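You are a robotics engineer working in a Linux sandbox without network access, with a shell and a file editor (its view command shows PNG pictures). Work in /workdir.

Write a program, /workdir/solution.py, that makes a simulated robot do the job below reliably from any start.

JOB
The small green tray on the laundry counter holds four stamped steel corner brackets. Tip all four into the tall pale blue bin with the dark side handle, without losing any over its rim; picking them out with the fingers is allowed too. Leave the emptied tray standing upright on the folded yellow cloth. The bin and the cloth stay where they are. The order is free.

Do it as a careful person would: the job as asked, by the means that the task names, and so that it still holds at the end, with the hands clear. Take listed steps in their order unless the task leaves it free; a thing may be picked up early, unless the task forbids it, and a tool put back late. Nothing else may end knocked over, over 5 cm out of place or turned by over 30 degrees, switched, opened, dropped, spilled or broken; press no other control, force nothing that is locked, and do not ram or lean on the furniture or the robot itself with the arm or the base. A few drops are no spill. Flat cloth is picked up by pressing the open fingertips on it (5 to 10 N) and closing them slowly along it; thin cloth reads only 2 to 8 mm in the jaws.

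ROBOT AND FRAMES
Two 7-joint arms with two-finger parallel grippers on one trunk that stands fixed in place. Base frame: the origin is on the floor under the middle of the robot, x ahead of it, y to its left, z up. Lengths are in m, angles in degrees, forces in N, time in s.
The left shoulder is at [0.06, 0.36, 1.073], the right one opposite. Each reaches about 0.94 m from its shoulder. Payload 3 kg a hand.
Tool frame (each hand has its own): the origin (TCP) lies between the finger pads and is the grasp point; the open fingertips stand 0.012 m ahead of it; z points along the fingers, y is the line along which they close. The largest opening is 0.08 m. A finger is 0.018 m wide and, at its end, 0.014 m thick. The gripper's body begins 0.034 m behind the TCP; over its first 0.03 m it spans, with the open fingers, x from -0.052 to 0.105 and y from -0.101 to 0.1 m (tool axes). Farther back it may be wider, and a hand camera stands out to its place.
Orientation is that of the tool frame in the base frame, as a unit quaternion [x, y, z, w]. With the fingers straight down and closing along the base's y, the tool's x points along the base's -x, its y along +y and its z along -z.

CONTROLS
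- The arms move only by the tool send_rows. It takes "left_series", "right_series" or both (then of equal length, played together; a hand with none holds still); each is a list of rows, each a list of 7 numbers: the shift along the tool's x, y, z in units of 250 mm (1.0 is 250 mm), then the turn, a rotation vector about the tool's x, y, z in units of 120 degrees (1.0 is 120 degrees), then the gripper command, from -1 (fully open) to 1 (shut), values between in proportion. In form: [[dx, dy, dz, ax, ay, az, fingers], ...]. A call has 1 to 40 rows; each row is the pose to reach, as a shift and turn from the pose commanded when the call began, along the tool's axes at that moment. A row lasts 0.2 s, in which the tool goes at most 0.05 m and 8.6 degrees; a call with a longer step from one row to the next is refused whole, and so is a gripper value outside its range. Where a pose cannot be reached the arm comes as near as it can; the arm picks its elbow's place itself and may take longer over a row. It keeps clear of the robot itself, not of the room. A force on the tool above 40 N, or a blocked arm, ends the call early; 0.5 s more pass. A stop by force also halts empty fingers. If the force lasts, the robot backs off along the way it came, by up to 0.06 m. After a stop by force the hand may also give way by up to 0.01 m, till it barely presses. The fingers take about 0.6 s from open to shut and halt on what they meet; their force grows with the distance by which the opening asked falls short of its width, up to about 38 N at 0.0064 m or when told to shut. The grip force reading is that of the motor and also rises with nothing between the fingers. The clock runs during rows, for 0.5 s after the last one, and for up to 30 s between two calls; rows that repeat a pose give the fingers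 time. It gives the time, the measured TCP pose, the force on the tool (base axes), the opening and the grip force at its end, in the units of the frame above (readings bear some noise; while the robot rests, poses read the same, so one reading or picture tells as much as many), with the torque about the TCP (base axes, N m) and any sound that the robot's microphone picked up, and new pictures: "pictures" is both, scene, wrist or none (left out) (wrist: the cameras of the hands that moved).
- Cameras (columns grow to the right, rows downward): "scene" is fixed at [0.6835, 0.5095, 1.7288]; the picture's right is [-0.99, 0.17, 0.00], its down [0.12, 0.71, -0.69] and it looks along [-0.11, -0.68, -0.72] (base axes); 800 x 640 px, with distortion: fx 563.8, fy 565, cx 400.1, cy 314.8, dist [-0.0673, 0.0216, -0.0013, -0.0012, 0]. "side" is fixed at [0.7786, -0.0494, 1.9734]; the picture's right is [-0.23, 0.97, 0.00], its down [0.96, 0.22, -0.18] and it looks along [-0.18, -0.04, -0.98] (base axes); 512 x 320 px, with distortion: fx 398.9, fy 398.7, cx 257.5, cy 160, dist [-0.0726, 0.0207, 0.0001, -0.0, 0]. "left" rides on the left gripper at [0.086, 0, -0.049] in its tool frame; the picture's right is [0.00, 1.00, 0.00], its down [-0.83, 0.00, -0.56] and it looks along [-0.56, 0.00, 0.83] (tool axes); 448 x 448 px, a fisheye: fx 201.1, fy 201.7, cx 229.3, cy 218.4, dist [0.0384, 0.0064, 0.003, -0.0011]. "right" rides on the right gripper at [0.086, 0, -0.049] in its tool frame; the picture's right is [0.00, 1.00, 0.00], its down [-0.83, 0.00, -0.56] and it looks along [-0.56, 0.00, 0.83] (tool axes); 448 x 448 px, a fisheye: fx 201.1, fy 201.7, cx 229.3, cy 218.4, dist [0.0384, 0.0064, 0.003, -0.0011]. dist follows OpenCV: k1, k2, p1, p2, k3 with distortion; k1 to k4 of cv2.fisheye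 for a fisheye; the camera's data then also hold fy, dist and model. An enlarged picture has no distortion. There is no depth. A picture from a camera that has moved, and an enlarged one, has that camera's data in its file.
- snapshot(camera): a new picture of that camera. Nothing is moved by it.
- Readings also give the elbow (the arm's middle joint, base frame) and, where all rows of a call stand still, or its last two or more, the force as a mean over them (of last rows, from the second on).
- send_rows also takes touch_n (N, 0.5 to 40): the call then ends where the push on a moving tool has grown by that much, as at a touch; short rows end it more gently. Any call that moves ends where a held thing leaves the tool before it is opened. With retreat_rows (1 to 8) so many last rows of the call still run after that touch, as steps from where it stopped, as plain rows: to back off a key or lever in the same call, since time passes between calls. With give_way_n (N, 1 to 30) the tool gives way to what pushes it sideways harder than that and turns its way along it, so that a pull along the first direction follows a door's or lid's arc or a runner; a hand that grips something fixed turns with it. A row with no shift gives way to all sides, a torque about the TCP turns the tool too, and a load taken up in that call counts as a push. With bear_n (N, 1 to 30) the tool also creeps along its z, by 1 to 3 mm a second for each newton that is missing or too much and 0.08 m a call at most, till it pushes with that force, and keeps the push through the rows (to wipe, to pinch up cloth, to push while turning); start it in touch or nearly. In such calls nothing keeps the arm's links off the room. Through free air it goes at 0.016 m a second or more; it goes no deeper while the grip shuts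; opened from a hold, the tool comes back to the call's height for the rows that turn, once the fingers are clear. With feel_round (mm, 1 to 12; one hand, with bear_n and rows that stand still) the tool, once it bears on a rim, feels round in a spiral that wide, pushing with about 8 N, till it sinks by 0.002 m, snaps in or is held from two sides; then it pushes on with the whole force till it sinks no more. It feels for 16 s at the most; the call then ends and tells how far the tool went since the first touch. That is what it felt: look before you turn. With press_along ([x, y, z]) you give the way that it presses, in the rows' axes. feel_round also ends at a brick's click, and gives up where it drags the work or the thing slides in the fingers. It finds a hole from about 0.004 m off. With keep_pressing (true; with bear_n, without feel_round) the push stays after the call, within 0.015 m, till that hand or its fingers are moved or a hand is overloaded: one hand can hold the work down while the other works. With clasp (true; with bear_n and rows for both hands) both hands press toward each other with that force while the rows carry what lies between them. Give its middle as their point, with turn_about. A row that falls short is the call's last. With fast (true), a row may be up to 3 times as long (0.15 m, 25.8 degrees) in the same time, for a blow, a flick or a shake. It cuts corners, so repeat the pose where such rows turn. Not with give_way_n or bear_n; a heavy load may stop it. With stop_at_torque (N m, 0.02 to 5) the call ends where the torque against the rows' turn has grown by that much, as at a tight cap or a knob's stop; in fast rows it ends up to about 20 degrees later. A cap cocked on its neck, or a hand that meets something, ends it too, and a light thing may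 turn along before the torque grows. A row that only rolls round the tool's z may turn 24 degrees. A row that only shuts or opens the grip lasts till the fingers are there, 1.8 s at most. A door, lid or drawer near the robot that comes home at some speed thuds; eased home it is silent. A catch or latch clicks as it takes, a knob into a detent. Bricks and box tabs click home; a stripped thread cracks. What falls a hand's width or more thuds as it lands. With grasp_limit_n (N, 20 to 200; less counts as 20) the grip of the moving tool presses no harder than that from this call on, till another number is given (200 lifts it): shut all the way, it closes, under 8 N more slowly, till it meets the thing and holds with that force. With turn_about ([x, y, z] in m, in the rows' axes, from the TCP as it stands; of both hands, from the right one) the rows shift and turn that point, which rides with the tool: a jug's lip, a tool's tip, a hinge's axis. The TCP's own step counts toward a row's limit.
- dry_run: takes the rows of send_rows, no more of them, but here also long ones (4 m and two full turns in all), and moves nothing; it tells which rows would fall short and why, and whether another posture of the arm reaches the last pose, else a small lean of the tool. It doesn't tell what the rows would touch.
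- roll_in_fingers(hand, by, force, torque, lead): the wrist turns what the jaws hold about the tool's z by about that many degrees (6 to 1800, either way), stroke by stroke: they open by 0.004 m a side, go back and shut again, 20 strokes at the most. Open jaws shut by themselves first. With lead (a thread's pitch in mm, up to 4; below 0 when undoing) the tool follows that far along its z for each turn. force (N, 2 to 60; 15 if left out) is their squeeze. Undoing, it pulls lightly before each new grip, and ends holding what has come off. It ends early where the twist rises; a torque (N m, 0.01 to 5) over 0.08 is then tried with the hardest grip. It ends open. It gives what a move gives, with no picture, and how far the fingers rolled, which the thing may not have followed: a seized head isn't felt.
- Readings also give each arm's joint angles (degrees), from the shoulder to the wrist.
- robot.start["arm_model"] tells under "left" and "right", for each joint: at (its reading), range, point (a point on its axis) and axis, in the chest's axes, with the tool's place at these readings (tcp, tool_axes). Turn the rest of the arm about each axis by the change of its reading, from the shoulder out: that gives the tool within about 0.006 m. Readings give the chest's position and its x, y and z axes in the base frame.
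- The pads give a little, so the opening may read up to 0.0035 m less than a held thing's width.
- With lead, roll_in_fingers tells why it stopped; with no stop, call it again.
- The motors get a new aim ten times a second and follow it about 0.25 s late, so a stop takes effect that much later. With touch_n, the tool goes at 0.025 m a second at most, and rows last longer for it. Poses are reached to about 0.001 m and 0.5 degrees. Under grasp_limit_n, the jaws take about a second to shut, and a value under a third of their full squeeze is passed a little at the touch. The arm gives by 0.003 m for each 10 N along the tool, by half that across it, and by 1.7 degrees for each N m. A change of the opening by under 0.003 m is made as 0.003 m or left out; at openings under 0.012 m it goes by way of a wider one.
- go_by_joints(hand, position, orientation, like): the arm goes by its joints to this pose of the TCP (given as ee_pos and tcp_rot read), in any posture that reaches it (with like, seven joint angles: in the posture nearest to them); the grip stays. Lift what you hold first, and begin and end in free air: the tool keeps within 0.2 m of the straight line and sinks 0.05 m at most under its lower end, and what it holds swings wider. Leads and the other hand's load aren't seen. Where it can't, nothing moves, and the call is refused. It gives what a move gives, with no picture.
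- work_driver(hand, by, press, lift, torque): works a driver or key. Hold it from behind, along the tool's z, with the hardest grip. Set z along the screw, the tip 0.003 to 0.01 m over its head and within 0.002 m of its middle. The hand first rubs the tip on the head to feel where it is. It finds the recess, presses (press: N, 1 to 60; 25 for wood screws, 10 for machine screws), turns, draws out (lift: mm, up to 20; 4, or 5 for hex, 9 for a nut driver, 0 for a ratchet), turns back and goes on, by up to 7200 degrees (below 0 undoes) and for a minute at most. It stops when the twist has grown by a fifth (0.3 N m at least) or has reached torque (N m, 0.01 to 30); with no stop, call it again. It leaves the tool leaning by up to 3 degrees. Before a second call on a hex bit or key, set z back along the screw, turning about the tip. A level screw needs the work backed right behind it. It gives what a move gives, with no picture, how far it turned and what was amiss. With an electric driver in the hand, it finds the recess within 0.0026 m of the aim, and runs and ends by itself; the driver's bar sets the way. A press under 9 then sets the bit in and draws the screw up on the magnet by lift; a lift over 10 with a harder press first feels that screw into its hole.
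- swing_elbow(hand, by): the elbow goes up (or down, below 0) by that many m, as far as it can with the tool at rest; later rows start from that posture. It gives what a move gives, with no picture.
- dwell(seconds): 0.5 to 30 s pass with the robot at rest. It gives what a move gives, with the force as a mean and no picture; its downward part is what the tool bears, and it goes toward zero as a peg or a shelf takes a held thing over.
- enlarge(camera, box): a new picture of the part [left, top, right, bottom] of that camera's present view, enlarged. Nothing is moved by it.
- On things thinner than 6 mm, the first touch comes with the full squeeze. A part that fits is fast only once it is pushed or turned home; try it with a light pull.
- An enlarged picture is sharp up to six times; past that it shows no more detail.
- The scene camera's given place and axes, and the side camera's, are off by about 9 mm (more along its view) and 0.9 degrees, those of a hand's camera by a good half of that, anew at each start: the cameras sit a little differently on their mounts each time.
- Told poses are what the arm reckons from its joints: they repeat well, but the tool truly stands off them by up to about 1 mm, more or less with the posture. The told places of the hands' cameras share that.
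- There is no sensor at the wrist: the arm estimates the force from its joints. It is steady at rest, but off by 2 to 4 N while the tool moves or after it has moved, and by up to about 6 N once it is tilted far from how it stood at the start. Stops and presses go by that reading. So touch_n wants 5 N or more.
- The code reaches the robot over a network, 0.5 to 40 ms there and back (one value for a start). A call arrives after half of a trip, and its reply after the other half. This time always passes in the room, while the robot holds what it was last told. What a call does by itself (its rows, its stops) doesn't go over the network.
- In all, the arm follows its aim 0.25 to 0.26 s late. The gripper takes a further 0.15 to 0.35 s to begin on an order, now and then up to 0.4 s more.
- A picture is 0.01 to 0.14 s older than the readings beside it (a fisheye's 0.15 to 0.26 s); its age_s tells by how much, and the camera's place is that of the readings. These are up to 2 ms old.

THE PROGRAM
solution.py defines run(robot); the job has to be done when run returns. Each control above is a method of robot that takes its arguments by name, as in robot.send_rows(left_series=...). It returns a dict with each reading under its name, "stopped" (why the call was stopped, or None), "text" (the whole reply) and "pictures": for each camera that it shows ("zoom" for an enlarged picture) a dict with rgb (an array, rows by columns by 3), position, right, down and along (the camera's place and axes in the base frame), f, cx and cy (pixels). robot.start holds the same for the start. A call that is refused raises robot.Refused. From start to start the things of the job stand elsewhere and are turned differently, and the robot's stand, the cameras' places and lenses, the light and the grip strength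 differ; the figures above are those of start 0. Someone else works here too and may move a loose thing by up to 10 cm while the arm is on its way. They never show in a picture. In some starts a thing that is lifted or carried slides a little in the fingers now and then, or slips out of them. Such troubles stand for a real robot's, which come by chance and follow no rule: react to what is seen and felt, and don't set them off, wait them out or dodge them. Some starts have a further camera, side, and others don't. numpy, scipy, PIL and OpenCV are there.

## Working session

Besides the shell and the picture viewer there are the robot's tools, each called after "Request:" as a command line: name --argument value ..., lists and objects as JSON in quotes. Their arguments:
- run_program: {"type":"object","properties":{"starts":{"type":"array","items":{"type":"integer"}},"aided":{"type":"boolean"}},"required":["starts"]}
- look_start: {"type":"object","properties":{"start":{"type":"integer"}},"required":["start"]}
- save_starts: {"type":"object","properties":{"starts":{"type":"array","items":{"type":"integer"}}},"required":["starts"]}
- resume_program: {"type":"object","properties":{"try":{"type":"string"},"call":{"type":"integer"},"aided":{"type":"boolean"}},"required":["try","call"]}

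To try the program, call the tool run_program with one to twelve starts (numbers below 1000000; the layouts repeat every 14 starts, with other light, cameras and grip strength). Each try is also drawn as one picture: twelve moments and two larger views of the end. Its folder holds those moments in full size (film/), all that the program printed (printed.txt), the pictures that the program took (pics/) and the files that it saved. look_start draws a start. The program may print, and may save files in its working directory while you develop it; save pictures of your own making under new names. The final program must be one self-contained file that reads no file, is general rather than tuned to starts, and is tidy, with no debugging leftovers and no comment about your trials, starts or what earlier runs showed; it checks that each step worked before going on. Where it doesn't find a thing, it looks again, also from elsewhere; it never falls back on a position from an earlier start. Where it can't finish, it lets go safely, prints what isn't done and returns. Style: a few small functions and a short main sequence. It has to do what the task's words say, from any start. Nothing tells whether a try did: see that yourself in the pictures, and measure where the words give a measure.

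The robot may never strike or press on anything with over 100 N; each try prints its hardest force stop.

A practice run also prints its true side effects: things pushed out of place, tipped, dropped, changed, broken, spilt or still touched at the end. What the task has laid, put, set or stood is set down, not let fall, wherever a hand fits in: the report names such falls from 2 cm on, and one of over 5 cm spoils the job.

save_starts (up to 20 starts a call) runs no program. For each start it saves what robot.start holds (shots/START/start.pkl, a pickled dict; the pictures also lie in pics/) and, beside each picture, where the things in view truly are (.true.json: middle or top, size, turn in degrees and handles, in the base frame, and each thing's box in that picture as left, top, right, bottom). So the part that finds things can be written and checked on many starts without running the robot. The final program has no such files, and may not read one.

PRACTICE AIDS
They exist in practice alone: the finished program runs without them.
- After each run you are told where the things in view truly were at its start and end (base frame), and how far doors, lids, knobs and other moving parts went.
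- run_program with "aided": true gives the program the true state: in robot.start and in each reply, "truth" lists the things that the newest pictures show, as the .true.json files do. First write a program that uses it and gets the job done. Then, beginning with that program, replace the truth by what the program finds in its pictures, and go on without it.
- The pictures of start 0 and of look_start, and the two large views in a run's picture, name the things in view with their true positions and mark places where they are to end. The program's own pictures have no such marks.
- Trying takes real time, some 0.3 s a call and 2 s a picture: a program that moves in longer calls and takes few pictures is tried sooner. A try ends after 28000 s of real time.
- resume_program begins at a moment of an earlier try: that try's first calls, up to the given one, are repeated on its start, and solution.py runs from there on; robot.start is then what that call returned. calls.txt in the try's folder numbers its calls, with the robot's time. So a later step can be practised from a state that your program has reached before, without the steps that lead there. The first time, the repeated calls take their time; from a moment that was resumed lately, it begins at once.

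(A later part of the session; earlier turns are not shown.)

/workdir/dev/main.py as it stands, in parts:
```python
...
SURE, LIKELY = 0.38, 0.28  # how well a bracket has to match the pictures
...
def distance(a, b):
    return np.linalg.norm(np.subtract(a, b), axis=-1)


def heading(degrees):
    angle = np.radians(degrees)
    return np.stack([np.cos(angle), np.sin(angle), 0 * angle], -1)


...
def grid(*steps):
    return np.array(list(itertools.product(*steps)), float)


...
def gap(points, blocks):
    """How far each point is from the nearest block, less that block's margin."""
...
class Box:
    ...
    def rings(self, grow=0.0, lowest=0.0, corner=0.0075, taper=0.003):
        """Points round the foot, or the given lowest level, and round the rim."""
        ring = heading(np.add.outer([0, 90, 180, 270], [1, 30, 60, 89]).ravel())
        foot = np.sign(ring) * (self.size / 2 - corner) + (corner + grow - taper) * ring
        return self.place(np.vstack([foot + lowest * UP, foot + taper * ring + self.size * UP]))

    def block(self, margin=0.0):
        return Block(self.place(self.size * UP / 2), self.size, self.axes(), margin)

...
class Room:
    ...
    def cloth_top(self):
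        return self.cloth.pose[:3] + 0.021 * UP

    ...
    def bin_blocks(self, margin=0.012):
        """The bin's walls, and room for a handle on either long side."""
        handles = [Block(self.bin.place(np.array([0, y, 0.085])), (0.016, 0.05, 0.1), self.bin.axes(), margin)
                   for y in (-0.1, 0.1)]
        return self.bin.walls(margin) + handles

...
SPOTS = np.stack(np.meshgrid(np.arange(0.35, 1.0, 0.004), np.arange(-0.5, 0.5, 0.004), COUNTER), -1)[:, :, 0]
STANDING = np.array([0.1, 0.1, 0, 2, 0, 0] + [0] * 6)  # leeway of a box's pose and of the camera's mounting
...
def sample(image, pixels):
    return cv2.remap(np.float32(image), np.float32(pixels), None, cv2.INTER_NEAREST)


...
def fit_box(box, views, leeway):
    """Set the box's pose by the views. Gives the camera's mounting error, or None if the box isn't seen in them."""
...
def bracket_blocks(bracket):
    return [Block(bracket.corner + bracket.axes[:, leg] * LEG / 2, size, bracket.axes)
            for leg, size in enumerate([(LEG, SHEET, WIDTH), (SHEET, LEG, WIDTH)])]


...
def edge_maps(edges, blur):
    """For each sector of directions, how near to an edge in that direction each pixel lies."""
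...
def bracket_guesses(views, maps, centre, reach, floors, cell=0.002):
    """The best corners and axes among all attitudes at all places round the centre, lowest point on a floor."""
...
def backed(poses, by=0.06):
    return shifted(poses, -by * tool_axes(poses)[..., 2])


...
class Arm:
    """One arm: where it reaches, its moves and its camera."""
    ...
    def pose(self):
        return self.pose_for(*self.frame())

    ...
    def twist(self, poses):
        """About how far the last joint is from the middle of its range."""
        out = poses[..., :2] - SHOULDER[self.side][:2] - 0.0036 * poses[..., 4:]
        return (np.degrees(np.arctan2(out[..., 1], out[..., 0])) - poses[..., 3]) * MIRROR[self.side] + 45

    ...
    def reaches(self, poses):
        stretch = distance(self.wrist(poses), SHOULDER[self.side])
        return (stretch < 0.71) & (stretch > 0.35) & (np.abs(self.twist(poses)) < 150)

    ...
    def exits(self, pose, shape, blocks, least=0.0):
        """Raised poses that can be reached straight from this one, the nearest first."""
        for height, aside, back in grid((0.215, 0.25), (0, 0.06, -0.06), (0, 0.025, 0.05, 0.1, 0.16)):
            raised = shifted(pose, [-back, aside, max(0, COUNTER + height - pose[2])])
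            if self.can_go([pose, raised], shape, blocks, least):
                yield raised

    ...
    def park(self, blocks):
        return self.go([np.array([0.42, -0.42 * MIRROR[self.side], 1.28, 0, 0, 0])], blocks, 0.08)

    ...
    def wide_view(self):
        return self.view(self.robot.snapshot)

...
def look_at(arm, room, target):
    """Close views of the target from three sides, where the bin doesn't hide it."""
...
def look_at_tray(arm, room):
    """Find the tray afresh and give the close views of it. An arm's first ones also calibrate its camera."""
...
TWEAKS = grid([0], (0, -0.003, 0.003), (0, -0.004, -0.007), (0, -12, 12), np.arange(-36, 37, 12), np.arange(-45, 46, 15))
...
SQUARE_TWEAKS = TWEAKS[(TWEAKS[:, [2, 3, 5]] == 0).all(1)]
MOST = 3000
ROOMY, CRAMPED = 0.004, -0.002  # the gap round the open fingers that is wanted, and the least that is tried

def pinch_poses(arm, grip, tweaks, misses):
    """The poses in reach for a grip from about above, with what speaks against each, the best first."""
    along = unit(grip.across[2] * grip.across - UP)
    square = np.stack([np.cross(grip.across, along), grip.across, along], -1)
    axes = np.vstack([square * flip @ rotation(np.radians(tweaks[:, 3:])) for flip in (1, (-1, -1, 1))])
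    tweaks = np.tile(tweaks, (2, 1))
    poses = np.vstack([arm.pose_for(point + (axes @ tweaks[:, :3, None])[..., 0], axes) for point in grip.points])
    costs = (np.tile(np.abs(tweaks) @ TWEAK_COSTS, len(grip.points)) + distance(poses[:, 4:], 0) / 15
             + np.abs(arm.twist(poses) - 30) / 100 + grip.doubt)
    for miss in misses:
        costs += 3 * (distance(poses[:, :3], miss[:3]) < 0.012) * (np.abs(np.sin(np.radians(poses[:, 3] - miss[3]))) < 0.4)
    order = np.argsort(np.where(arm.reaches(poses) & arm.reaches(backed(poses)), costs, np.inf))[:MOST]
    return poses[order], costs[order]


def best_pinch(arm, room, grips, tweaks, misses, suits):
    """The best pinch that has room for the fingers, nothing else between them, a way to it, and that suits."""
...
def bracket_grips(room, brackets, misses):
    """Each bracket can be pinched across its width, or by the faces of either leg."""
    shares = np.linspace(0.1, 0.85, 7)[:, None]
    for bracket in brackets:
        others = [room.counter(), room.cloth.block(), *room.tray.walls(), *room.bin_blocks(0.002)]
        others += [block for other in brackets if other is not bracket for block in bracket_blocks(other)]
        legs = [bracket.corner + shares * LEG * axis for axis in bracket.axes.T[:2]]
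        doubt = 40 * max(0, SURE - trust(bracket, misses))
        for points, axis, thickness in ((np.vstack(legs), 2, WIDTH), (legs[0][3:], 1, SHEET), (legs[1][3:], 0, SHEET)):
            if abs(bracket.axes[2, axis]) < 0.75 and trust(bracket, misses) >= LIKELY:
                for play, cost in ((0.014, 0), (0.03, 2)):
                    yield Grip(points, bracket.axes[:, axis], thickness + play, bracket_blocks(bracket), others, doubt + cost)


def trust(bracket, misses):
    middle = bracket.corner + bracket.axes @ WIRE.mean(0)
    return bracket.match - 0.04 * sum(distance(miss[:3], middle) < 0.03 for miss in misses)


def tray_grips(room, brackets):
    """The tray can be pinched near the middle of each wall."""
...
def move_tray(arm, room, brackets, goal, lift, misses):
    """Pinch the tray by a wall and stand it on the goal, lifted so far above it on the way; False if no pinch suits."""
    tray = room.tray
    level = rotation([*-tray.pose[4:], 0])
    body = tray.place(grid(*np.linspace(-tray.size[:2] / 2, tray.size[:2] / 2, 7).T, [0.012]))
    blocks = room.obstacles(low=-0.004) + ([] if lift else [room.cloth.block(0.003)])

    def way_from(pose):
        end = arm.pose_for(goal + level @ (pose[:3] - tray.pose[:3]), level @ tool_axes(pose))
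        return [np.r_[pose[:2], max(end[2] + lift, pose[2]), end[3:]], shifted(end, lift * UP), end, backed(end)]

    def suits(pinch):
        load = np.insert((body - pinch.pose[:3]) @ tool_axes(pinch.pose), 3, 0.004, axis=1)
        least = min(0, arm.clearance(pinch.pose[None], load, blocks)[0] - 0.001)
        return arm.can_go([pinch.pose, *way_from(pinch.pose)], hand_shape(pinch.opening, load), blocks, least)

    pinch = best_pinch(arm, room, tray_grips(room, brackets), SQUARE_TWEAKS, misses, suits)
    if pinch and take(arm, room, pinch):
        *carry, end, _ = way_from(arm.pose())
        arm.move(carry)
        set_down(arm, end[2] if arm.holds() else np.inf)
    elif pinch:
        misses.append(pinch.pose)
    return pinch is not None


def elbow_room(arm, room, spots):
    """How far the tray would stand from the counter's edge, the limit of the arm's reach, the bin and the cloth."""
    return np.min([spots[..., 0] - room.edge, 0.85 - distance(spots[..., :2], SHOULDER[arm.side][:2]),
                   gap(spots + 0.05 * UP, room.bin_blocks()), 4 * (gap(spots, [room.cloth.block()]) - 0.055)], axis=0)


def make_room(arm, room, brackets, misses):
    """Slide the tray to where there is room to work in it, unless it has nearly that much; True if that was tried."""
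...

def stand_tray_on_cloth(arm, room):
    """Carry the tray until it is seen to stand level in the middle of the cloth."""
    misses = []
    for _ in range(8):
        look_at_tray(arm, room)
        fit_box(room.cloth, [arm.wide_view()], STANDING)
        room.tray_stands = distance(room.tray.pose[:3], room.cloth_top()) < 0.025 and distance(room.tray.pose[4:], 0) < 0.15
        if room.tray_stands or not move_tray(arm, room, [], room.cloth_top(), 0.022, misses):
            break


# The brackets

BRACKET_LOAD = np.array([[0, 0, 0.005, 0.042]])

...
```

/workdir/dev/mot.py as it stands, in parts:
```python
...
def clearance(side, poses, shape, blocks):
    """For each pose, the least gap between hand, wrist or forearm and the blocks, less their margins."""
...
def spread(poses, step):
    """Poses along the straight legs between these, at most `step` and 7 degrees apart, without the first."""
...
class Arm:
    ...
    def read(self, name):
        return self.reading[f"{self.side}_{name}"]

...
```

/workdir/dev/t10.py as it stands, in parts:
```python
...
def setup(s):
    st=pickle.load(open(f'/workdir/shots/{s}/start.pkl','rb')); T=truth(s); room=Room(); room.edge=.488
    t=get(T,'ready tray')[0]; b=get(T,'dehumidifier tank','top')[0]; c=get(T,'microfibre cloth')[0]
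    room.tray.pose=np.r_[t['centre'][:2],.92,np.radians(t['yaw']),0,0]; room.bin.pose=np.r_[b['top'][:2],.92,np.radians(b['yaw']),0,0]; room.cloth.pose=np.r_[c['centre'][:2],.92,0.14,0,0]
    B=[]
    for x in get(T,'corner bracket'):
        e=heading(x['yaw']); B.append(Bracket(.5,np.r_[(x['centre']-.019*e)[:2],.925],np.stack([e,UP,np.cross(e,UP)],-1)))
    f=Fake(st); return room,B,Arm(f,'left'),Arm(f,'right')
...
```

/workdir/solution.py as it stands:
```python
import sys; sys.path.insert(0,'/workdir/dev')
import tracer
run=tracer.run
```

```bash
cd /workdir; cat dev/t27.py; echo ------; cat dev/t28.py; echo ------; cat dev/inside.py; echo -----; cat dev/tracer.py; echo ----; cat dev/stub_fumble.py; echo; cat dev/digest.py; nproc
```

```text
from t10 import *; import sys
from multiprocessing import Pool
main.MOST=int(sys.argv.pop(1))
def work(a):
    s,one=a; rng=np.random.default_rng(s); room,B,L,R=setup(s); R.move([lookouts(R)[3]]); room.tray.pose[:2]=.655,-.02
    TWEAKS=main.TWEAKS
    if one:
        TWEAKS=grid((0,-.007,.007), (0, -0.003, 0.003), (0, -0.004, -0.007), (0, -12, 12), np.arange(-36, 37, 12), np.arange(-45, 46, 15)); main.TWEAK_COSTS[0]=500
    if one==2: TWEAKS=grid((0,-.007,.007), (0, -0.003, 0.003), (0, -0.004, -0.007), (0, -12, 12), (0,-10,10,-20,20,-25,25,-36,36), np.arange(-45, 46, 15))
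    out=''
    while len(out)<12:
        up=RESTS[rng.choice(3,p=[.25,.6,.15])]; ax=rotation(rng.uniform(0,6.28)*UP)@Rotation.align_vectors(UP,up)[0].as_matrix(); P=TIPS@ax.T
        d=unit(np.r_[room.bin.pose[:2]-room.tray.pose[:2]+rng.normal(size=2)*.05,0]); c=np.r_[room.tray.pose[:2],.921-P[:,2].min()]
        for k in range(200):
            if gap(c+P,[room.bin.block()]).min()<0.002: break
            c=c+.002*d
        else: continue
        c=c-d*rng.uniform(0,.03)
        p=best_pinch(R,room,bracket_grips(room,[Bracket(.5,c,ax)],[]),TWEAKS,[],lambda _:True); out+='+' if p else '-'
    return out
if __name__=='__main__':
    for one in map(int,sys.argv[1:]):
        t0=time.time(); r=Pool(2).map(work,[(s,one) for s in range(14)],1); print(one,' '.join(r),''.join(r).count('+')/168,'%.0f s'%(time.time()-t0))
------
from t10 import *; import sys
from multiprocessing import Pool
Arm.close_view=lambda s,t:s.pose(); main.tray_moved=lambda *a:False
def work(s):
    rng=np.random.default_rng(s); out=[]
    room,B,L,R=setup(s); here=room.tray.pose[:3].copy()
    spots = SPOTS[(SPOTS[..., 1] > room.bin.pose[1]) & (SPOTS[..., 1] < room.cloth.pose[1])]
    goal = spots[np.argmax(elbow_room(R, room, spots) - 0.1 * distance(spots, here))]
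    if elbow_room(R, room, goal) - elbow_room(R, room, here)<=.035: goal=here
    for a in range(0,360,45):
        room,B,L,R=setup(s); room.tray.pose[:3]=goal+.1*heading(a); room.tray.pose[3]+=rng.uniform(-.5,.5)
        if gap(room.tray.rings(),[*room.bin_blocks(0)[:4],room.cloth.block()]).min()<0 or room.tray.pose[0]<.54: continue
        o=''
        for arm in (L,R):
            L.park([]); R.park([]); n=len(look_at(arm,room,room.tray.pose[:3])); ok=n>1 and move_tray(arm,room,[],room.cloth_top(),.022,[])
            o+='+' if ok else str(n)
        out.append(o if o[0]=='+' else o+str(room.tray.pose[:2].round(2)))
    return '%d %s'%(s,' '.join(out))
if __name__=='__main__': print('\n'.join(Pool(2).map(work,range(14),1)))
------
import sys,numpy as np
# each line: name  bin x y yaw  then four x y
for l in sys.stdin:
    n,*v=l.split(); v=np.array(v,float); a=np.radians(v[2]); R=np.array([[np.cos(a),-np.sin(a)],[np.sin(a),np.cos(a)]])
    m=(np.array([.085,.075])-np.abs((v[3:].reshape(-1,2)-v[:2])@R)).min(1); print(n,'mm inside the outer wall:',(m*1000).round(),'OK' if m.min()>0 else 'OUT')
-----
"""Development wrapper: logs what main.py does and compares with the truth when aided."""
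import sys,time,pickle,traceback,numpy as np
import main
from main import *
S=type('S',(),dict(truth=None,t=0,log=[],depth=0))
def get(name,key='centre'): return [t for t in S.truth or [] if t['name']==name and key in t]
def say(*a): print('%6.1f'%S.t,' '*S.depth,*a)
class Rec:
    def __init__(s,robot): s.r=robot; s.start=robot.start; S.truth=robot.start.get('truth'); s.Refused=robot.Refused; s.n=0
    def __getattr__(s,n):
        def f(**kw):
            o=getattr(s.r,n)(**kw); s.n+=1; S.n=s.n; S.t=o.get('time_s',S.t)
            if o.get('pictures'): S.truth=o.get('truth')
            extra=[l for l in o['text'].split('\n') if 'reach' in l or 'hardest' in l and o['stopped'] or 'heard' in l]
            if o['stopped'] or extra:
                side='left' if 'left_series' in kw else 'right'
                say('! #%d'%s.n,(o['stopped'] or '').split(';')[0][:110],extra,o[side+'_ee_pos'],o[side+'_force'],o[side+'_gripper_width'])
            return o
        return f
def hook(name,show,owner=main):
    f=getattr(owner,name)
    def g(*a,**k):
        t0=time.time(); r=f(*a,**k); txt=show(r,*a,**k)
        if txt is not None: say(name,txt,'(%.0fs)'%(time.time()-t0) if time.time()-t0>3 else '')
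        return r
    setattr(owner,name,g)
def show_fit(r,box,views,leeway):
    if r is None: return box.colour+' FAILED'
    t={'green':get('ready tray'),'blue':get('dehumidifier tank','top'),'yellow':get('microfibre cloth')}[box.colour]
    e=((box.pose[:2]-t[0].get('centre',t[0].get('top'))[:2])*1000).round(),round((np.degrees(box.pose[3])-t[0].get('yaw',8)+90)%180-90) if t else '' if t else 0
    return '%s %d views %s %s err %s %s'%(box.colour,len(views),box.pose[:3].round(3),np.degrees(box.pose[3:]).round(),*e)
def show_fit_safe(r,box,views,leeway):
    try: return show_fit(r,box,views,leeway)
    except IndexError: return '%s %d views %s %s'%(box.colour,len(views),box.pose[:3].round(3),np.degrees(box.pose[3:]).round())
def small(w): return dict(w,rgb=np.uint8(np.clip(w['rgb'],0,255)+.49))
def show_br(r,views,room,centre,reach):
    T=np.array([t['centre'] for t in get('corner bracket')]).reshape(-1,3)
    S.log.append(dict(views=[small(w) for w in views],centre=centre,reach=reach,most=room.remaining,truth=S.truth,found=[tuple(b) for b in r],t=S.t,room=(room.edge,room.tray.pose,room.bin.pose,room.cloth.pose)))
    return 'L%d at %s: '%(len(S.log)-1,centre[:2].round(2))+' '.join('%.2f/%.0f'%(b.match,1000*distance(T,b.corner+b.axes@[.019,.019,0]).min(initial=.999)) for b in r)+('  true here: %s'%[(t['centre'],t['tilt']) for t in get('corner bracket') if t['tilt']>5 and np.abs(t['centre']-centre)[:2].max()<0.1] if len(T) else '')
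def show_inplace(r,view,box,within):
    p=patch_of(view,box); m=np.percentile(np.abs(misfit(view,silhouette(view,p[0]),box)),70) if p else -1
    return None if r and m<0.6*within else '%s %s %.1f'%(box.colour,r,m)
def show_around(r,arm):
    S.around.append(dict(views=[small(w) for w in r],truth=S.truth,t=S.t,room=S.room and (S.room.edge,S.room.tray.pose,S.room.bin.pose,S.room.cloth.pose)))
    if len(S.around)>1 and S.room.tray.pose is not None:
        T=np.array([t['centre'] for t in get('corner bracket')]).reshape(-1,3)
        return 'A%d spots %s true %s'%(len(S.around)-1,[(s[:2].round(2).tolist(),int(1000*distance(T[:,:2],s[:2]).min(initial=.999))) for s in itertools.islice(changed_spots(r,S.room),6)],[t.round(3).tolist() for t in T if distance(t[:2],S.room.bin.pose[:2])>0.075])
def keep_room(r,room,views): S.room=room; S.around[0]['views']=[small(w) for w in views]
def install():
    S.around=[]; S.room=None; hook('look_around',show_around); hook('locate',keep_room,main.Room)
    np.set_printoptions(precision=3,suppress=True,linewidth=200)
    hook('fit_box',show_fit_safe); hook('find_brackets',show_br); hook('in_place',show_inplace)
    hook('best_pinch',lambda r,*a:r and '%.1f %s %.3f'%(r.cost,r.pose.round(3),r.opening) or 'NONE')
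    hook('take',lambda r,arm,*a:'#%d %s width %.4f'%(S.n,r,arm.width()))
    hook('drop_in_bin',lambda r,*a:'#%d %s'%(S.n,r))
    hook('move_tray',lambda r,arm,room,b,goal,*a:'#%d %s to %s'%(S.n,r,goal))
    hook('go',lambda r,*a,**k:None if r else 'FAILED',main.Arm)
def fumble(chance,most,tray_chance=0.0):
    """Test only: let go of what is carried at a random place, to practise the recovery."""
    move=main.Arm.move; st=dict(n=0,tray=0,rng=None)
    def m(arm,poses,opening=None,rest=1,**kw):
        st['rng']=rng=st['rng'] or np.random.default_rng(int(abs(arm.robot.start['left_ee_pos'][0]*1e4)))
        held=arm.holds() and opening in(None,0) and not kw and distance(arm.pose()[:3],poses[-1][:3])>0.05
        br=held and arm.side=='right' and poses[-1][2]>1.1 and st['n']<most and rng.random()<chance
        tr=held and arm.side=='left' and st['tray']<1 and rng.random()<tray_chance
        if not(br or tr): return move(arm,poses,opening,rest,**kw)
        st['n' if br else 'tray']+=1
        path=spread([arm.pose(),*poses],0.005); p=path[int(rng.uniform(0.1,0.3 if br and path[0][2]>1.1 else 1)*(len(path)-1))]
        if tr: move(arm,poses[:1],None,0)
        move(arm,[p],None,0); move(arm,[p],arm.width()+0.008,1); move(arm,[p],0,3); say('FUMBLE',p[:3]); return False
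    main.Arm.move=m
def run(robot,job=None):
    out=sys.stdout; sys.stdout=open('out.txt','w',buffering=1); install(); t0=time.time()
    try: (job or main.run)(Rec(robot))
    except Exception: traceback.print_exc(file=sys.stdout); print('CRASH',file=out)
    say('real %.0f s'%(time.time()-t0))
    pickle.dump(S.log,open('log.pkl','wb')); pickle.dump(S.around,open('around.pkl','wb'))
----
import sys; sys.path.insert(0,'/workdir/dev')
import tracer
tracer.fumble(0.45,4,0.7)
run=tracer.run

import sys,glob,re
def digest(d,full=False):
    L=open(d+'/out.txt').read().split('\n'); out=[]
    for l in L:
        s=l[7:].strip()
        if not s: continue
        if not full:
            if s.startswith('fit_box') and 'FAILED' not in s:
                m=re.search(r'err \[\s*(\S+)\s+(\S+)\]',s)
                if not m or max(abs(float(m[1])),abs(float(m[2])))<=(3 if 'green' in s else 16): continue
            if s.startswith('!') and ("['heard: thud" in s and 'stopped' not in s): continue
            if s.startswith('best_pinch') and 'NONE' not in s and float(s.split()[1])<3: continue
            if s.startswith('take') and 'True' in s: continue
            if s.startswith('in_place') and 'True' in s: continue
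            if s.startswith('drop_in_bin') and 'True' in s: out[-1]+=' +'; continue
            if 'left hand): the force on the tool changed' in s and ', 0.95' in s: continue
        s=s.replace('the force on the tool changed by as much as was asked','touch').replace('stopped in row','row').replace('find_brackets ','').replace('  true here: []','').replace('true here: ','T')
        out.append(re.sub(r' *\(\d+s\)','',re.sub(r'\s+',' ',l[:6].strip().split('.')[0]+' '+s if l[:6].strip()[:1].isdigit() else l))[:230])
    print('==',d.split('/')[-1]); print('\n'.join(out))
for a in sys.argv[1:]:
    if a!='-f':
        for d in sorted(glob.glob(f'/workdir/runs/{a}*')): digest(d,'-f' in sys.argv)
2
```

```bash
cd /workdir/dev; cp main.py old/main_v2.py; (time python t27.py 100000 0) 2>&1 | tail -5
```

```text
Still running in the background as job /tmp/bash_jobs.1000/56e2e7ea6457 (pid 2275).
```

```bash
cd /workdir/dev; cat t10.py; awk 'length>120' main.py | wc -l; awk 'length>120 {print FILENAME":"NR": "length}' main.py
```

```text
# offline planning with a kinematic fake robot
from main import *; import main,pickle,time; from lay import get,truth
np.set_printoptions(precision=3,suppress=True,linewidth=200)
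class Fake:
    def __init__(s,st): s.start=st; s.r=dict(st)
    def send_rows(s,**kw):
        side='left' if 'left_series' in kw else 'right'; row=np.array(kw[side+'_series'][-1])
        R=Rotation.from_quat(s.r[side+'_tcp_rot']); s.r=dict(s.r)
        s.r[side+'_ee_pos']=s.r[side+'_ee_pos']+R.apply(row[:3]*.25); s.r[side+'_tcp_rot']=(R*Rotation.from_rotvec(row[3:6]*120,degrees=True)).as_quat(); s.r['stopped']=None
        s.r[side+'_gripper_width']=max((1-row[6])*.04,.002)
        return s.r
def setup(s):
    st=pickle.load(open(f'/workdir/shots/{s}/start.pkl','rb')); T=truth(s); room=Room(); room.edge=.488
    t=get(T,'ready tray')[0]; b=get(T,'dehumidifier tank','top')[0]; c=get(T,'microfibre cloth')[0]
    room.tray.pose=np.r_[t['centre'][:2],.92,np.radians(t['yaw']),0,0]; room.bin.pose=np.r_[b['top'][:2],.92,np.radians(b['yaw']),0,0]; room.cloth.pose=np.r_[c['centre'][:2],.92,0.14,0,0]
    B=[]
    for x in get(T,'corner bracket'):
        e=heading(x['yaw']); B.append(Bracket(.5,np.r_[(x['centre']-.019*e)[:2],.925],np.stack([e,UP,np.cross(e,UP)],-1)))
    f=Fake(st); return room,B,Arm(f,'left'),Arm(f,'right')
if __name__=='__main__':
  Arm.close_view=lambda s,t:s.pose(); main.tray_stayed=lambda *a:True
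  for s in range(14):
    room,B,L,R=setup(s); t0=time.time()
    R.move([lookouts(R)[1]],.08); V=look_at(R,room,room.tray.pose[:3])
    spots=SPOTS.reshape(-1,3); spots = spots[(gap(spots, [room.bin.block()]) > 0) & (spots[:, 1] > room.bin.pose[1]) & (spots[:, 1] < room.cloth.pose[1])]
    here=room.tray.pose[:3].copy(); goal = spots[np.argmax(elbow_room(R, room, spots) - 0.1 * distance(spots, here))]
    mv=elbow_room(R,room,goal)>elbow_room(R,room,here)+.03
    print(s,len(V),'here',here[:2],'%.3f'%elbow_room(R,room,here),'goal',goal[:2],'%.3f'%elbow_room(R,room,goal),mv and move_tray(R,room,B,goal,0,[]),R.pose().round(2) if mv else '','%.1fs'%(time.time()-t0))
    if mv: room.tray.pose[:3]=goal; B=[b._replace(corner=b.corner+goal-here) for b in B]
    t0=time.time(); out=[]
    while B:
        p=best_pinch(R,room,bracket_grips(room,B,[]),TWEAKS,[],lambda _:True)
        if p is None: out.append(None); break
        out.append('%.1f/%.0f'%(p.cost,p.opening*1000)); B.pop(int(np.argmin([distance(b.corner,p.pose[:3]) for b in B])))
    d=next(drop_ways(R,room),None); R.move([backed(p.pose,.03)]) if p else 0
    sh=hand_shape(WIDTH,BRACKET_LOAD); r=next(R.exits(R.pose(),sh,room.obstacles(low=-.03)),None); R.move([r])
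    print('    ',out,'%.1fs'%(time.time()-t0),'drop',d and d[1],d and R.route(d[0],sh,room.obstacles()) is not None,end=' ')
    L.park([]); V=look_at(L,room,room.tray.pose[:3]); print('left',len(V),move_tray(L,room,[],room.cloth.pose[:3]+.021*UP,.022,[]),L.pose().round(2))
10
main.py:229: 121
main.py:230: 122
main.py:398: 121
main.py:436: 121
main.py:570: 127
main.py:694: 121
main.py:711: 123
main.py:750: 126
main.py:850: 124
main.py:902: 122
```

```bash
cat /tmp/bash_jobs.1000/56e2e7ea6457/stdout /tmp/bash_jobs.1000/56e2e7ea6457/stderr
```

```text
0 +++++++++-+- +-++++++++-+ +++++++++++- -+++++-+++++ -+++++-+--++ -++++--++++- ++-++++---++ +--+-++-+-++ -------+--+- ++--+------- -++-++--+-+- -+++-+++++++ +++++--++++- ++++++++++++ 0.6785714285714286 595 s

real	9m56.466s
user	19m11.394s
sys	0m1.895s
```

```bash
cd /workdir/dev; python - <<'E'
s=open('main.py').read()
s=s.replace("MOST = 3000\n","")
s=s.replace("""    order = np.argsort(np.where(arm.reaches(poses) & arm.reaches(backed(poses)), costs, np.inf))[:MOST]
    return poses[order], costs[order]
""","""    order = np.argsort(costs)
    order = order[(arm.reaches(poses) & arm.reaches(backed(poses)))[order]]
    return poses[order], costs[order]
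""")
open('main.py','w').write(s)
E
cat > t29.py <<'E'
from t10 import *; import sys
from multiprocessing import Pool
Arm.close_view=lambda s,t:s.pose(); main.tray_moved=lambda *a:False
def work(s):
    rng=np.random.default_rng(s); out=[]
    room,B,L,R=setup(s); here=room.tray.pose[:3].copy()
    spots = SPOTS[(SPOTS[..., 1] > room.bin.pose[1]) & (SPOTS[..., 1] < room.cloth.pose[1])]
    goal = spots[np.argmax(elbow_room(R, room, spots) - 0.1 * distance(spots, here))]
    if elbow_room(R, room, goal) - elbow_room(R, room, here)<=.035: goal=here
    for a in range(0,360,45):
        room,B,L,R=setup(s); room.tray.pose[:3]=goal+.1*heading(a); room.tray.pose[3]+=rng.uniform(-.5,.5)
        if gap(room.tray.rings(),[*room.bin_blocks(0)[:4],room.cloth.block()]).min()<0 or room.tray.pose[0]<.54: continue
        L.park([]); R.park([]); n=len(look_at(L,room,room.tray.pose[:3])); p0=room.tray.pose.copy()
        ok=n>1 and move_tray(L,room,[],room.cloth_top(),.022,[])
        if ok: continue
        L.park([]); look_at(L,room,room.tray.pose[:3])
        anyp=best_pinch(L,room,tray_grips(room,[]),SQUARE_TWEAKS,[],lambda _:True)
        anyw=best_pinch(L,room,tray_grips(room,[]),TWEAKS,[],lambda _:True)
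        look_at(R,room,room.tray.pose[:3])
        anyr=best_pinch(R,room,tray_grips(room,[]),SQUARE_TWEAKS,[],lambda _:True)
        out.append('%d a=%d n=%d tray %s bin %s gap %.3f gapH %.3f\n     any %s\n     wide %s\n     right %s room %s'%(s,a,n,p0[[0,1,3]],room.bin.pose[[0,1,3]],gap(room.tray.rings(),room.bin_blocks(0)[:4]).min(),gap(room.tray.rings(),room.bin_blocks(0)).min(),anyp,anyw,anyr,make_room(R,room,[],[])))
    return '\n'.join(out)
if __name__=='__main__': print('\n'.join(filter(None,Pool(2).map(work,range(14),1))))
E
time python t29.py
```

```text
7 a=315 n=3 tray [ 0.709 -0.115 -1.564] bin [ 0.79  -0.268 -3.002] gap 0.022 gapH 0.011
     any Pinch(cost=np.float64(0.8673077018524054), pose=array([  0.656,  -0.103,   0.94 , -89.595,   0.   ,   0.   ]), opening=0.018)
     wide Pinch(cost=np.float64(0.8673077018524054), pose=array([  0.656,  -0.103,   0.94 , -89.595,   0.   ,   0.   ]), opening=0.018)
     right Pinch(cost=np.float64(0.8927121797428215), pose=array([ 0.72 , -0.057,  0.94 ,  0.405,  0.   ,  0.   ]), opening=0.018) room True
8 a=315 n=3 tray [ 0.681 -0.062 -0.668] bin [ 0.689 -0.218  0.   ] gap 0.004 gapH 0.004
     any Pinch(cost=np.float64(2.467297090133905), pose=array([  0.704,  -0.013,   0.94 , -38.291,   9.418,  -7.436]), opening=0.018)
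     wide Pinch(cost=np.float64(2.0823856920780868), pose=array([  0.704,  -0.013,   0.94 , -53.291,   0.   ,   0.   ]), opening=0.018)
     right Pinch(cost=np.float64(2.454023515525268), pose=array([ 0.643, -0.016,  0.94 , 51.709, -7.436, -9.418]), opening=0.018) room True
9 a=225 n=3 tray [ 0.615 -0.107  3.4  ] bin [ 0.582 -0.278 -3.054] gap 0.030 gapH 0.010
     any Pinch(cost=np.float64(0.7430308941356474), pose=array([  0.668,  -0.08 ,   0.94 , -75.2  ,   0.   ,   0.   ]), opening=0.018)
     wide Pinch(cost=np.float64(0.7430308941356474), pose=array([  0.668,  -0.08 ,   0.94 , -75.2  ,   0.   ,   0.   ]), opening=0.018)
     right Pinch(cost=np.float64(0.7926915653256412), pose=array([ 0.613, -0.052,  0.94 , 14.8  ,  0.   ,  0.   ]), opening=0.018) room True
11 a=315 n=3 tray [ 0.717 -0.063  1.585] bin [ 0.797 -0.217 -3.072] gap 0.022 gapH 0.014
     any Pinch(cost=np.float64(0.8841828070870424), pose=array([  0.664,  -0.075,   0.94 , -89.212,   0.   ,   0.   ]), opening=0.018)
     wide Pinch(cost=np.float64(0.8841828070870424), pose=array([  0.664,  -0.075,   0.94 , -89.212,   0.   ,   0.   ]), opening=0.018)
     right Pinch(cost=np.float64(0.9223335419310457), pose=array([ 0.728, -0.005,  0.94 ,  0.788,  0.   ,  0.   ]), opening=0.018) room True
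real	0m11.442s
user	0m21.392s
sys	0m0.335s
```

```bash
cd /workdir/dev; sed -i 's/blocks = room.obstacles(low=-0.004) + (\[\] if lift/blocks = room.obstacles(-0.004, 0) + ([] if lift/' main.py; grep -n "obstacles(-0.004" main.py; time python t29.py
```

```text
733:                if (arm.can_go([backed(pinch.pose), pinch.pose], shape, room.obstacles(-0.004, 0)) and suits(pinch)
808:    blocks = room.obstacles(-0.004, 0) + ([] if lift else [room.cloth.block(0.003)])
7 a=315 n=3 tray [ 0.709 -0.115 -1.564] bin [ 0.79  -0.268 -3.002] gap 0.022 gapH 0.011
     any Pinch(cost=np.float64(0.8673077018524054), pose=array([  0.656,  -0.103,   0.94 , -89.595,   0.   ,   0.   ]), opening=0.018)
     wide Pinch(cost=np.float64(0.8673077018524054), pose=array([  0.656,  -0.103,   0.94 , -89.595,   0.   ,   0.   ]), opening=0.018)
     right Pinch(cost=np.float64(0.8927121797428215), pose=array([ 0.72 , -0.057,  0.94 ,  0.405,  0.   ,  0.   ]), opening=0.018) room True
8 a=315 n=3 tray [ 0.681 -0.062 -0.668] bin [ 0.689 -0.218  0.   ] gap 0.004 gapH 0.004
     any Pinch(cost=np.float64(2.467297090133905), pose=array([  0.704,  -0.013,   0.94 , -38.291,   9.418,  -7.436]), opening=0.018)
     wide Pinch(cost=np.float64(2.0823856920780868), pose=array([  0.704,  -0.013,   0.94 , -53.291,   0.   ,   0.   ]), opening=0.018)
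     right Pinch(cost=np.float64(2.454023515525268), pose=array([ 0.643, -0.016,  0.94 , 51.709, -7.436, -9.418]), opening=0.018) room True
9 a=225 n=3 tray [ 0.615 -0.107  3.4  ] bin [ 0.582 -0.278 -3.054] gap 0.030 gapH 0.010
     any Pinch(cost=np.float64(0.7430308941356474), pose=array([  0.668,  -0.08 ,   0.94 , -75.2  ,   0.   ,   0.   ]), opening=0.018)
     wide Pinch(cost=np.float64(0.7430308941356474), pose=array([  0.668,  -0.08 ,   0.94 , -75.2  ,   0.   ,   0.   ]), opening=0.018)
     right Pinch(cost=np.float64(0.7926915653256412), pose=array([ 0.613, -0.052,  0.94 , 14.8  ,  0.   ,  0.   ]), opening=0.018) room True
real	0m10.835s
user	0m20.077s
sys	0m0.280s
```

```bash
cd /workdir/dev; python - <<'E'
s=open('t29.py').read()
s=s.replace("        anyp=best_pinch(L","""        log=[]; cg=Arm.can_go
        def spy(arm,way,shape,blocks,least=0.):
            r=cg(arm,way,shape,blocks,least)
            if len(way)==5 and not r:
                P=spread(way,.015); c=np.array([arm.clearance(P,shape,[b]) for b in blocks]); b,k=np.unravel_index(c.argmin(),c.shape)
                log.append('       %s reach %s least %.4f min %.4f block %d at %d/%d twist %s'%(way[0],arm.reaches(P[1:]).all(),least,c.min(),b,k,len(P),arm.twist(P[[0,-1]]).round()))
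            return r
        Arm.can_go=spy; move_tray(L,room,[],room.cloth_top(),.022,[]); Arm.can_go=cg; out+=log[:4]+[str(len(log))]
        anyp=best_pinch(L""")
open('t29.py','w').write(s)
E
python t29.py | grep -v "any P\|wide P\|right P"
```

```text
       [  0.759  -0.102   0.94  -89.595   0.17  -23.999] reach False least 0.0000 min -0.0235 block 8 at 28/29 twist [-16. -38.]
       [ 0.72  -0.057  0.94   0.405  0.     0.   ] reach True least 0.0000 min -0.0021 block 5 at 1/28 twist [78. 58.]
       [ 0.708 -0.057  0.94   0.405  0.     0.   ] reach True least 0.0000 min -0.0021 block 5 at 1/28 twist [78. 58.]
       [ 0.696 -0.057  0.94   0.405  0.     0.   ] reach True least 0.0000 min -0.0021 block 5 at 1/28 twist [79. 58.]
85
7 a=315 n=3 tray [ 0.709 -0.115 -1.564] bin [ 0.79  -0.268 -3.002] gap 0.022 gapH 0.011
       [  0.702  -0.015   0.94  -38.291   0.      0.   ] reach True least -0.0041 min -0.0116 block 6 at 2/28 twist [37. 16.]
       [  0.704  -0.013   0.94  -38.291   9.418  -7.436] reach True least -0.0041 min -0.0116 block 6 at 2/28 twist [36. 13.]
       [   0.702   -0.015    0.94  -218.291    0.       0.   ] reach False least -0.0041 min -0.0116 block 6 at 2/28 twist [-143. -164.]
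       [  0.706  -0.01    0.94  -38.291   9.418  -7.436] reach True least -0.0041 min -0.0116 block 6 at 2/28 twist [36. 12.]
46
8 a=315 n=3 tray [ 0.681 -0.062 -0.668] bin [ 0.689 -0.218  0.   ] gap 0.004 gapH 0.004
       [  0.556  -0.11    0.94  -75.2     3.065 -11.602] reach True least 0.0000 min -0.0103 block 5 at 2/28 twist [ 11. -15.]
       [  0.553  -0.111   0.94  -75.2     3.065 -11.602] reach True least 0.0000 min -0.0103 block 5 at 2/28 twist [ 11. -15.]
       [  0.559  -0.109   0.94  -75.2     3.065 -11.602] reach True least 0.0000 min -0.0103 block 5 at 2/28 twist [ 11. -16.]
       [  0.559  -0.122   0.94  -75.2     6.131 -23.204] reach True least 0.0000 min -0.0103 block 5 at 2/29 twist [ 10. -19.]
96
9 a=225 n=3 tray [ 0.615 -0.107  3.4  ] bin [ 0.582 -0.278 -3.054] gap 0.030 gapH 0.010
```

```bash
cd /workdir/dev; python - <<'E'
s=open('main.py').read()
old=s[s.index("def stand_tray_on_cloth"):s.index("# The brackets\n\nBRACKET_LOAD")]
new='''def stand_tray_on_cloth(arm, room):
    """Carry the tray until it is seen to stand level in the middle of the cloth; if it is hemmed in, slide it first."""
    misses = []
    for _ in range(8):
        look_at_tray(arm, room)
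        fit_box(room.cloth, [arm.wide_view()], STANDING)
        goal = room.cloth_top()
        room.tray_stands = distance(room.tray.pose[:3], goal) < 0.018 and distance(room.tray.pose[4:], 0) < 0.15
        if room.tray_stands or not (move_tray(arm, room, [], goal, 0.022, misses) or make_room(arm, room, [], misses)):
            break


'''
s=s.replace(old,new)
open('main.py','w').write(s)
E
cat > t30.py <<'E'
from t10 import *; import sys
from multiprocessing import Pool
Arm.close_view=lambda s,t:s.pose(); main.tray_moved=lambda *a:False
def work(s):
    rng=np.random.default_rng(s); out=[]
    room,B,L,R=setup(s); here=room.tray.pose[:3].copy()
    spots = SPOTS[(SPOTS[..., 1] > room.bin.pose[1]) & (SPOTS[..., 1] < room.cloth.pose[1])]
    goal = spots[np.argmax(elbow_room(R, room, spots) - 0.1 * distance(spots, here))]
    if elbow_room(R, room, goal) - elbow_room(R, room, here)<=.035: goal=here
    for a in range(0,360,20):
        room,B,L,R=setup(s); room.tray.pose[:3]=goal+.1*heading(a); room.tray.pose[3]+=rng.uniform(-.5,.5)
        if gap(room.tray.rings(),[*room.bin_blocks(0)[:4],room.cloth.block()]).min()<0 or room.tray.pose[0]<.54: continue
        L.park([]); R.park([]); n=len(look_at(L,room,room.tray.pose[:3])); p0=room.tray.pose.copy()
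        ok=n>1 and move_tray(L,room,[],room.cloth_top(),.022,[])
        out.append('+' if ok else 's' if n>1 and make_room(L,room,[],[]) else '-%d%s'%(n,p0[:2]))
    return '%d %s'%(s,''.join(out))
if __name__=='__main__': print('\n'.join(filter(None,Pool(2).map(work,range(14),1))))
E
time python t30.py
```

```text
0 ++++++++++++++
1 +++++++++++
2 +++++++++++++
3 ++++++++++++++
4 +++++++++++
5 ++++++++++++
6 +++++++++
7 ++++++++++s+
8 +++ssss+
9 +++++++++++
10 ++++++++++++
11 +++++++++++
12 +++++++++++++
13 +++++++++++
real	0m17.414s
user	0m32.310s
sys	0m0.528s
```

```bash
cd /workdir/dev; awk 'length>120 {print NR": "$0}' main.py
```

```text
229:     guesses = [np.r_[np.mean([middle for *_, middle in seen], axis=0), yaw, [0] * 8] for yaw in np.arange(4) * np.pi / 4]
230:     fits = [least_squares(residuals, np.zeros(12), args=(g,), loss="soft_l1", f_scale=0.25, max_nfev=40) for g in guesses]
398:     volumes = [[np.sqrt(sample(m, p) + 0.01).reshape(voxels.shape[:3]) for m in stack] for p, stack in zip(pixels, maps)]
436:     corners, axes = bracket_guesses(views, [edge_maps(e, 1.2 * s) for e, s in zip(edges, scales)], centre, reach, floors)
570:         out, back = ([[], *([p] for p in itertools.islice(self.exits(end, shape, blocks, least), 5))] for end in (start, goal))
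694: TWEAKS = grid([0], (0, -0.003, 0.003), (0, -0.004, -0.007), (0, -12, 12), np.arange(-36, 37, 12), np.arange(-45, 46, 15))
710:         costs += 3 * (distance(poses[:, :3], miss[:3]) < 0.012) * (np.abs(np.sin(np.radians(poses[:, 3] - miss[3]))) < 0.4)
750:                     yield Grip(points, bracket.axes[:, axis], thickness + play, bracket_blocks(bracket), others, doubt + cost)
903:     """Take the bracket over the bin, check that the bin is there, and let go in its mouth; False if it slipped before."""
```

```bash
cd /workdir/dev; python - <<'E'
s=open('main.py').read()
def rep(a,b):
    global s
    assert s.count(a)==1,a
    s=s.replace(a,b)
rep('''    guesses = [np.r_[np.mean([middle for *_, middle in seen], axis=0), yaw, [0] * 8] for yaw in np.arange(4) * np.pi / 4]
    fits = [least_squares(residuals, np.zeros(12), args=(g,), loss="soft_l1", f_scale=0.25, max_nfev=40) for g in guesses]
''','''    centre = np.mean([middle for *_, middle in seen], axis=0)
    guesses = [np.r_[centre, yaw, [0] * 8] for yaw in np.arange(4) * np.pi / 4]
    fits = [least_squares(residuals, np.zeros(12), args=(guess,), loss="soft_l1", f_scale=0.25, max_nfev=40)
            for guess in guesses]
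''')
rep('''    volumes = [[np.sqrt(sample(m, p) + 0.01).reshape(voxels.shape[:3]) for m in stack] for p, stack in zip(pixels, maps)]
''','''    volumes = [[np.sqrt(sample(m, p) + 0.01).reshape(voxels.shape[:3]) for m in stack]
               for p, stack in zip(pixels, maps)]
''')
rep('''    corners, axes = bracket_guesses(views, [edge_maps(e, 1.2 * s) for e, s in zip(edges, scales)], centre, reach, floors)
''','''    rough = [edge_maps(e, 1.2 * s) for e, s in zip(edges, scales)]
    corners, axes = bracket_guesses(views, rough, centre, reach, floors)
''')
rep('''        out, back = ([[], *([p] for p in itertools.islice(self.exits(end, shape, blocks, least), 5))] for end in (start, goal))
''','''        out, back = ([[], *([pose] for pose in itertools.islice(self.exits(end, shape, blocks, least), 5))]
                     for end in (start, goal))
''')
rep('''TWEAKS = grid([0], (0, -0.003, 0.003), (0, -0.004, -0.007), (0, -12, 12), np.arange(-36, 37, 12), np.arange(-45, 46, 15))
''','''TWEAKS = grid([0], (0, -0.003, 0.003), (0, -0.004, -0.007), (0, -12, 12), range(-36, 37, 12), range(-45, 46, 15))
''')
rep('''        costs += 3 * (distance(poses[:, :3], miss[:3]) < 0.012) * (np.abs(np.sin(np.radians(poses[:, 3] - miss[3]))) < 0.4)
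''','''        parallel = np.abs(np.sin(np.radians(poses[:, 3] - miss[3]))) < 0.4
        costs += 3 * parallel * (distance(poses[:, :3], miss[:3]) < 0.012)
''')
rep('''        doubt = 40 * max(0, SURE - trust(bracket, misses))
''','''        own, doubt = bracket_blocks(bracket), 40 * max(0, SURE - trust(bracket, misses))
''')
rep('''thickness + play, bracket_blocks(bracket), others, doubt + cost)''','''thickness + play, own, others, doubt + cost)''')
rep('''"""Take the bracket over the bin, check that the bin is there, and let go in its mouth; False if it slipped before."""''',
    '''"""Take the bracket over the bin, check that the bin is there and let go in its mouth; False if it slipped."""''')
open('main.py','w').write(s)
E
awk 'length>120 {print NR": "$0}' main.py; python -m pyflakes main.py 2>&1 | head; python -c "import ast;ast.parse(open('main.py').read())"; cp main.py ../solution.py; python t30.py | head -3
```

```text
python3.13: No module named pyflakes
0 ++++++++++++++
1 +++++++++++
2 +++++++++++++
```

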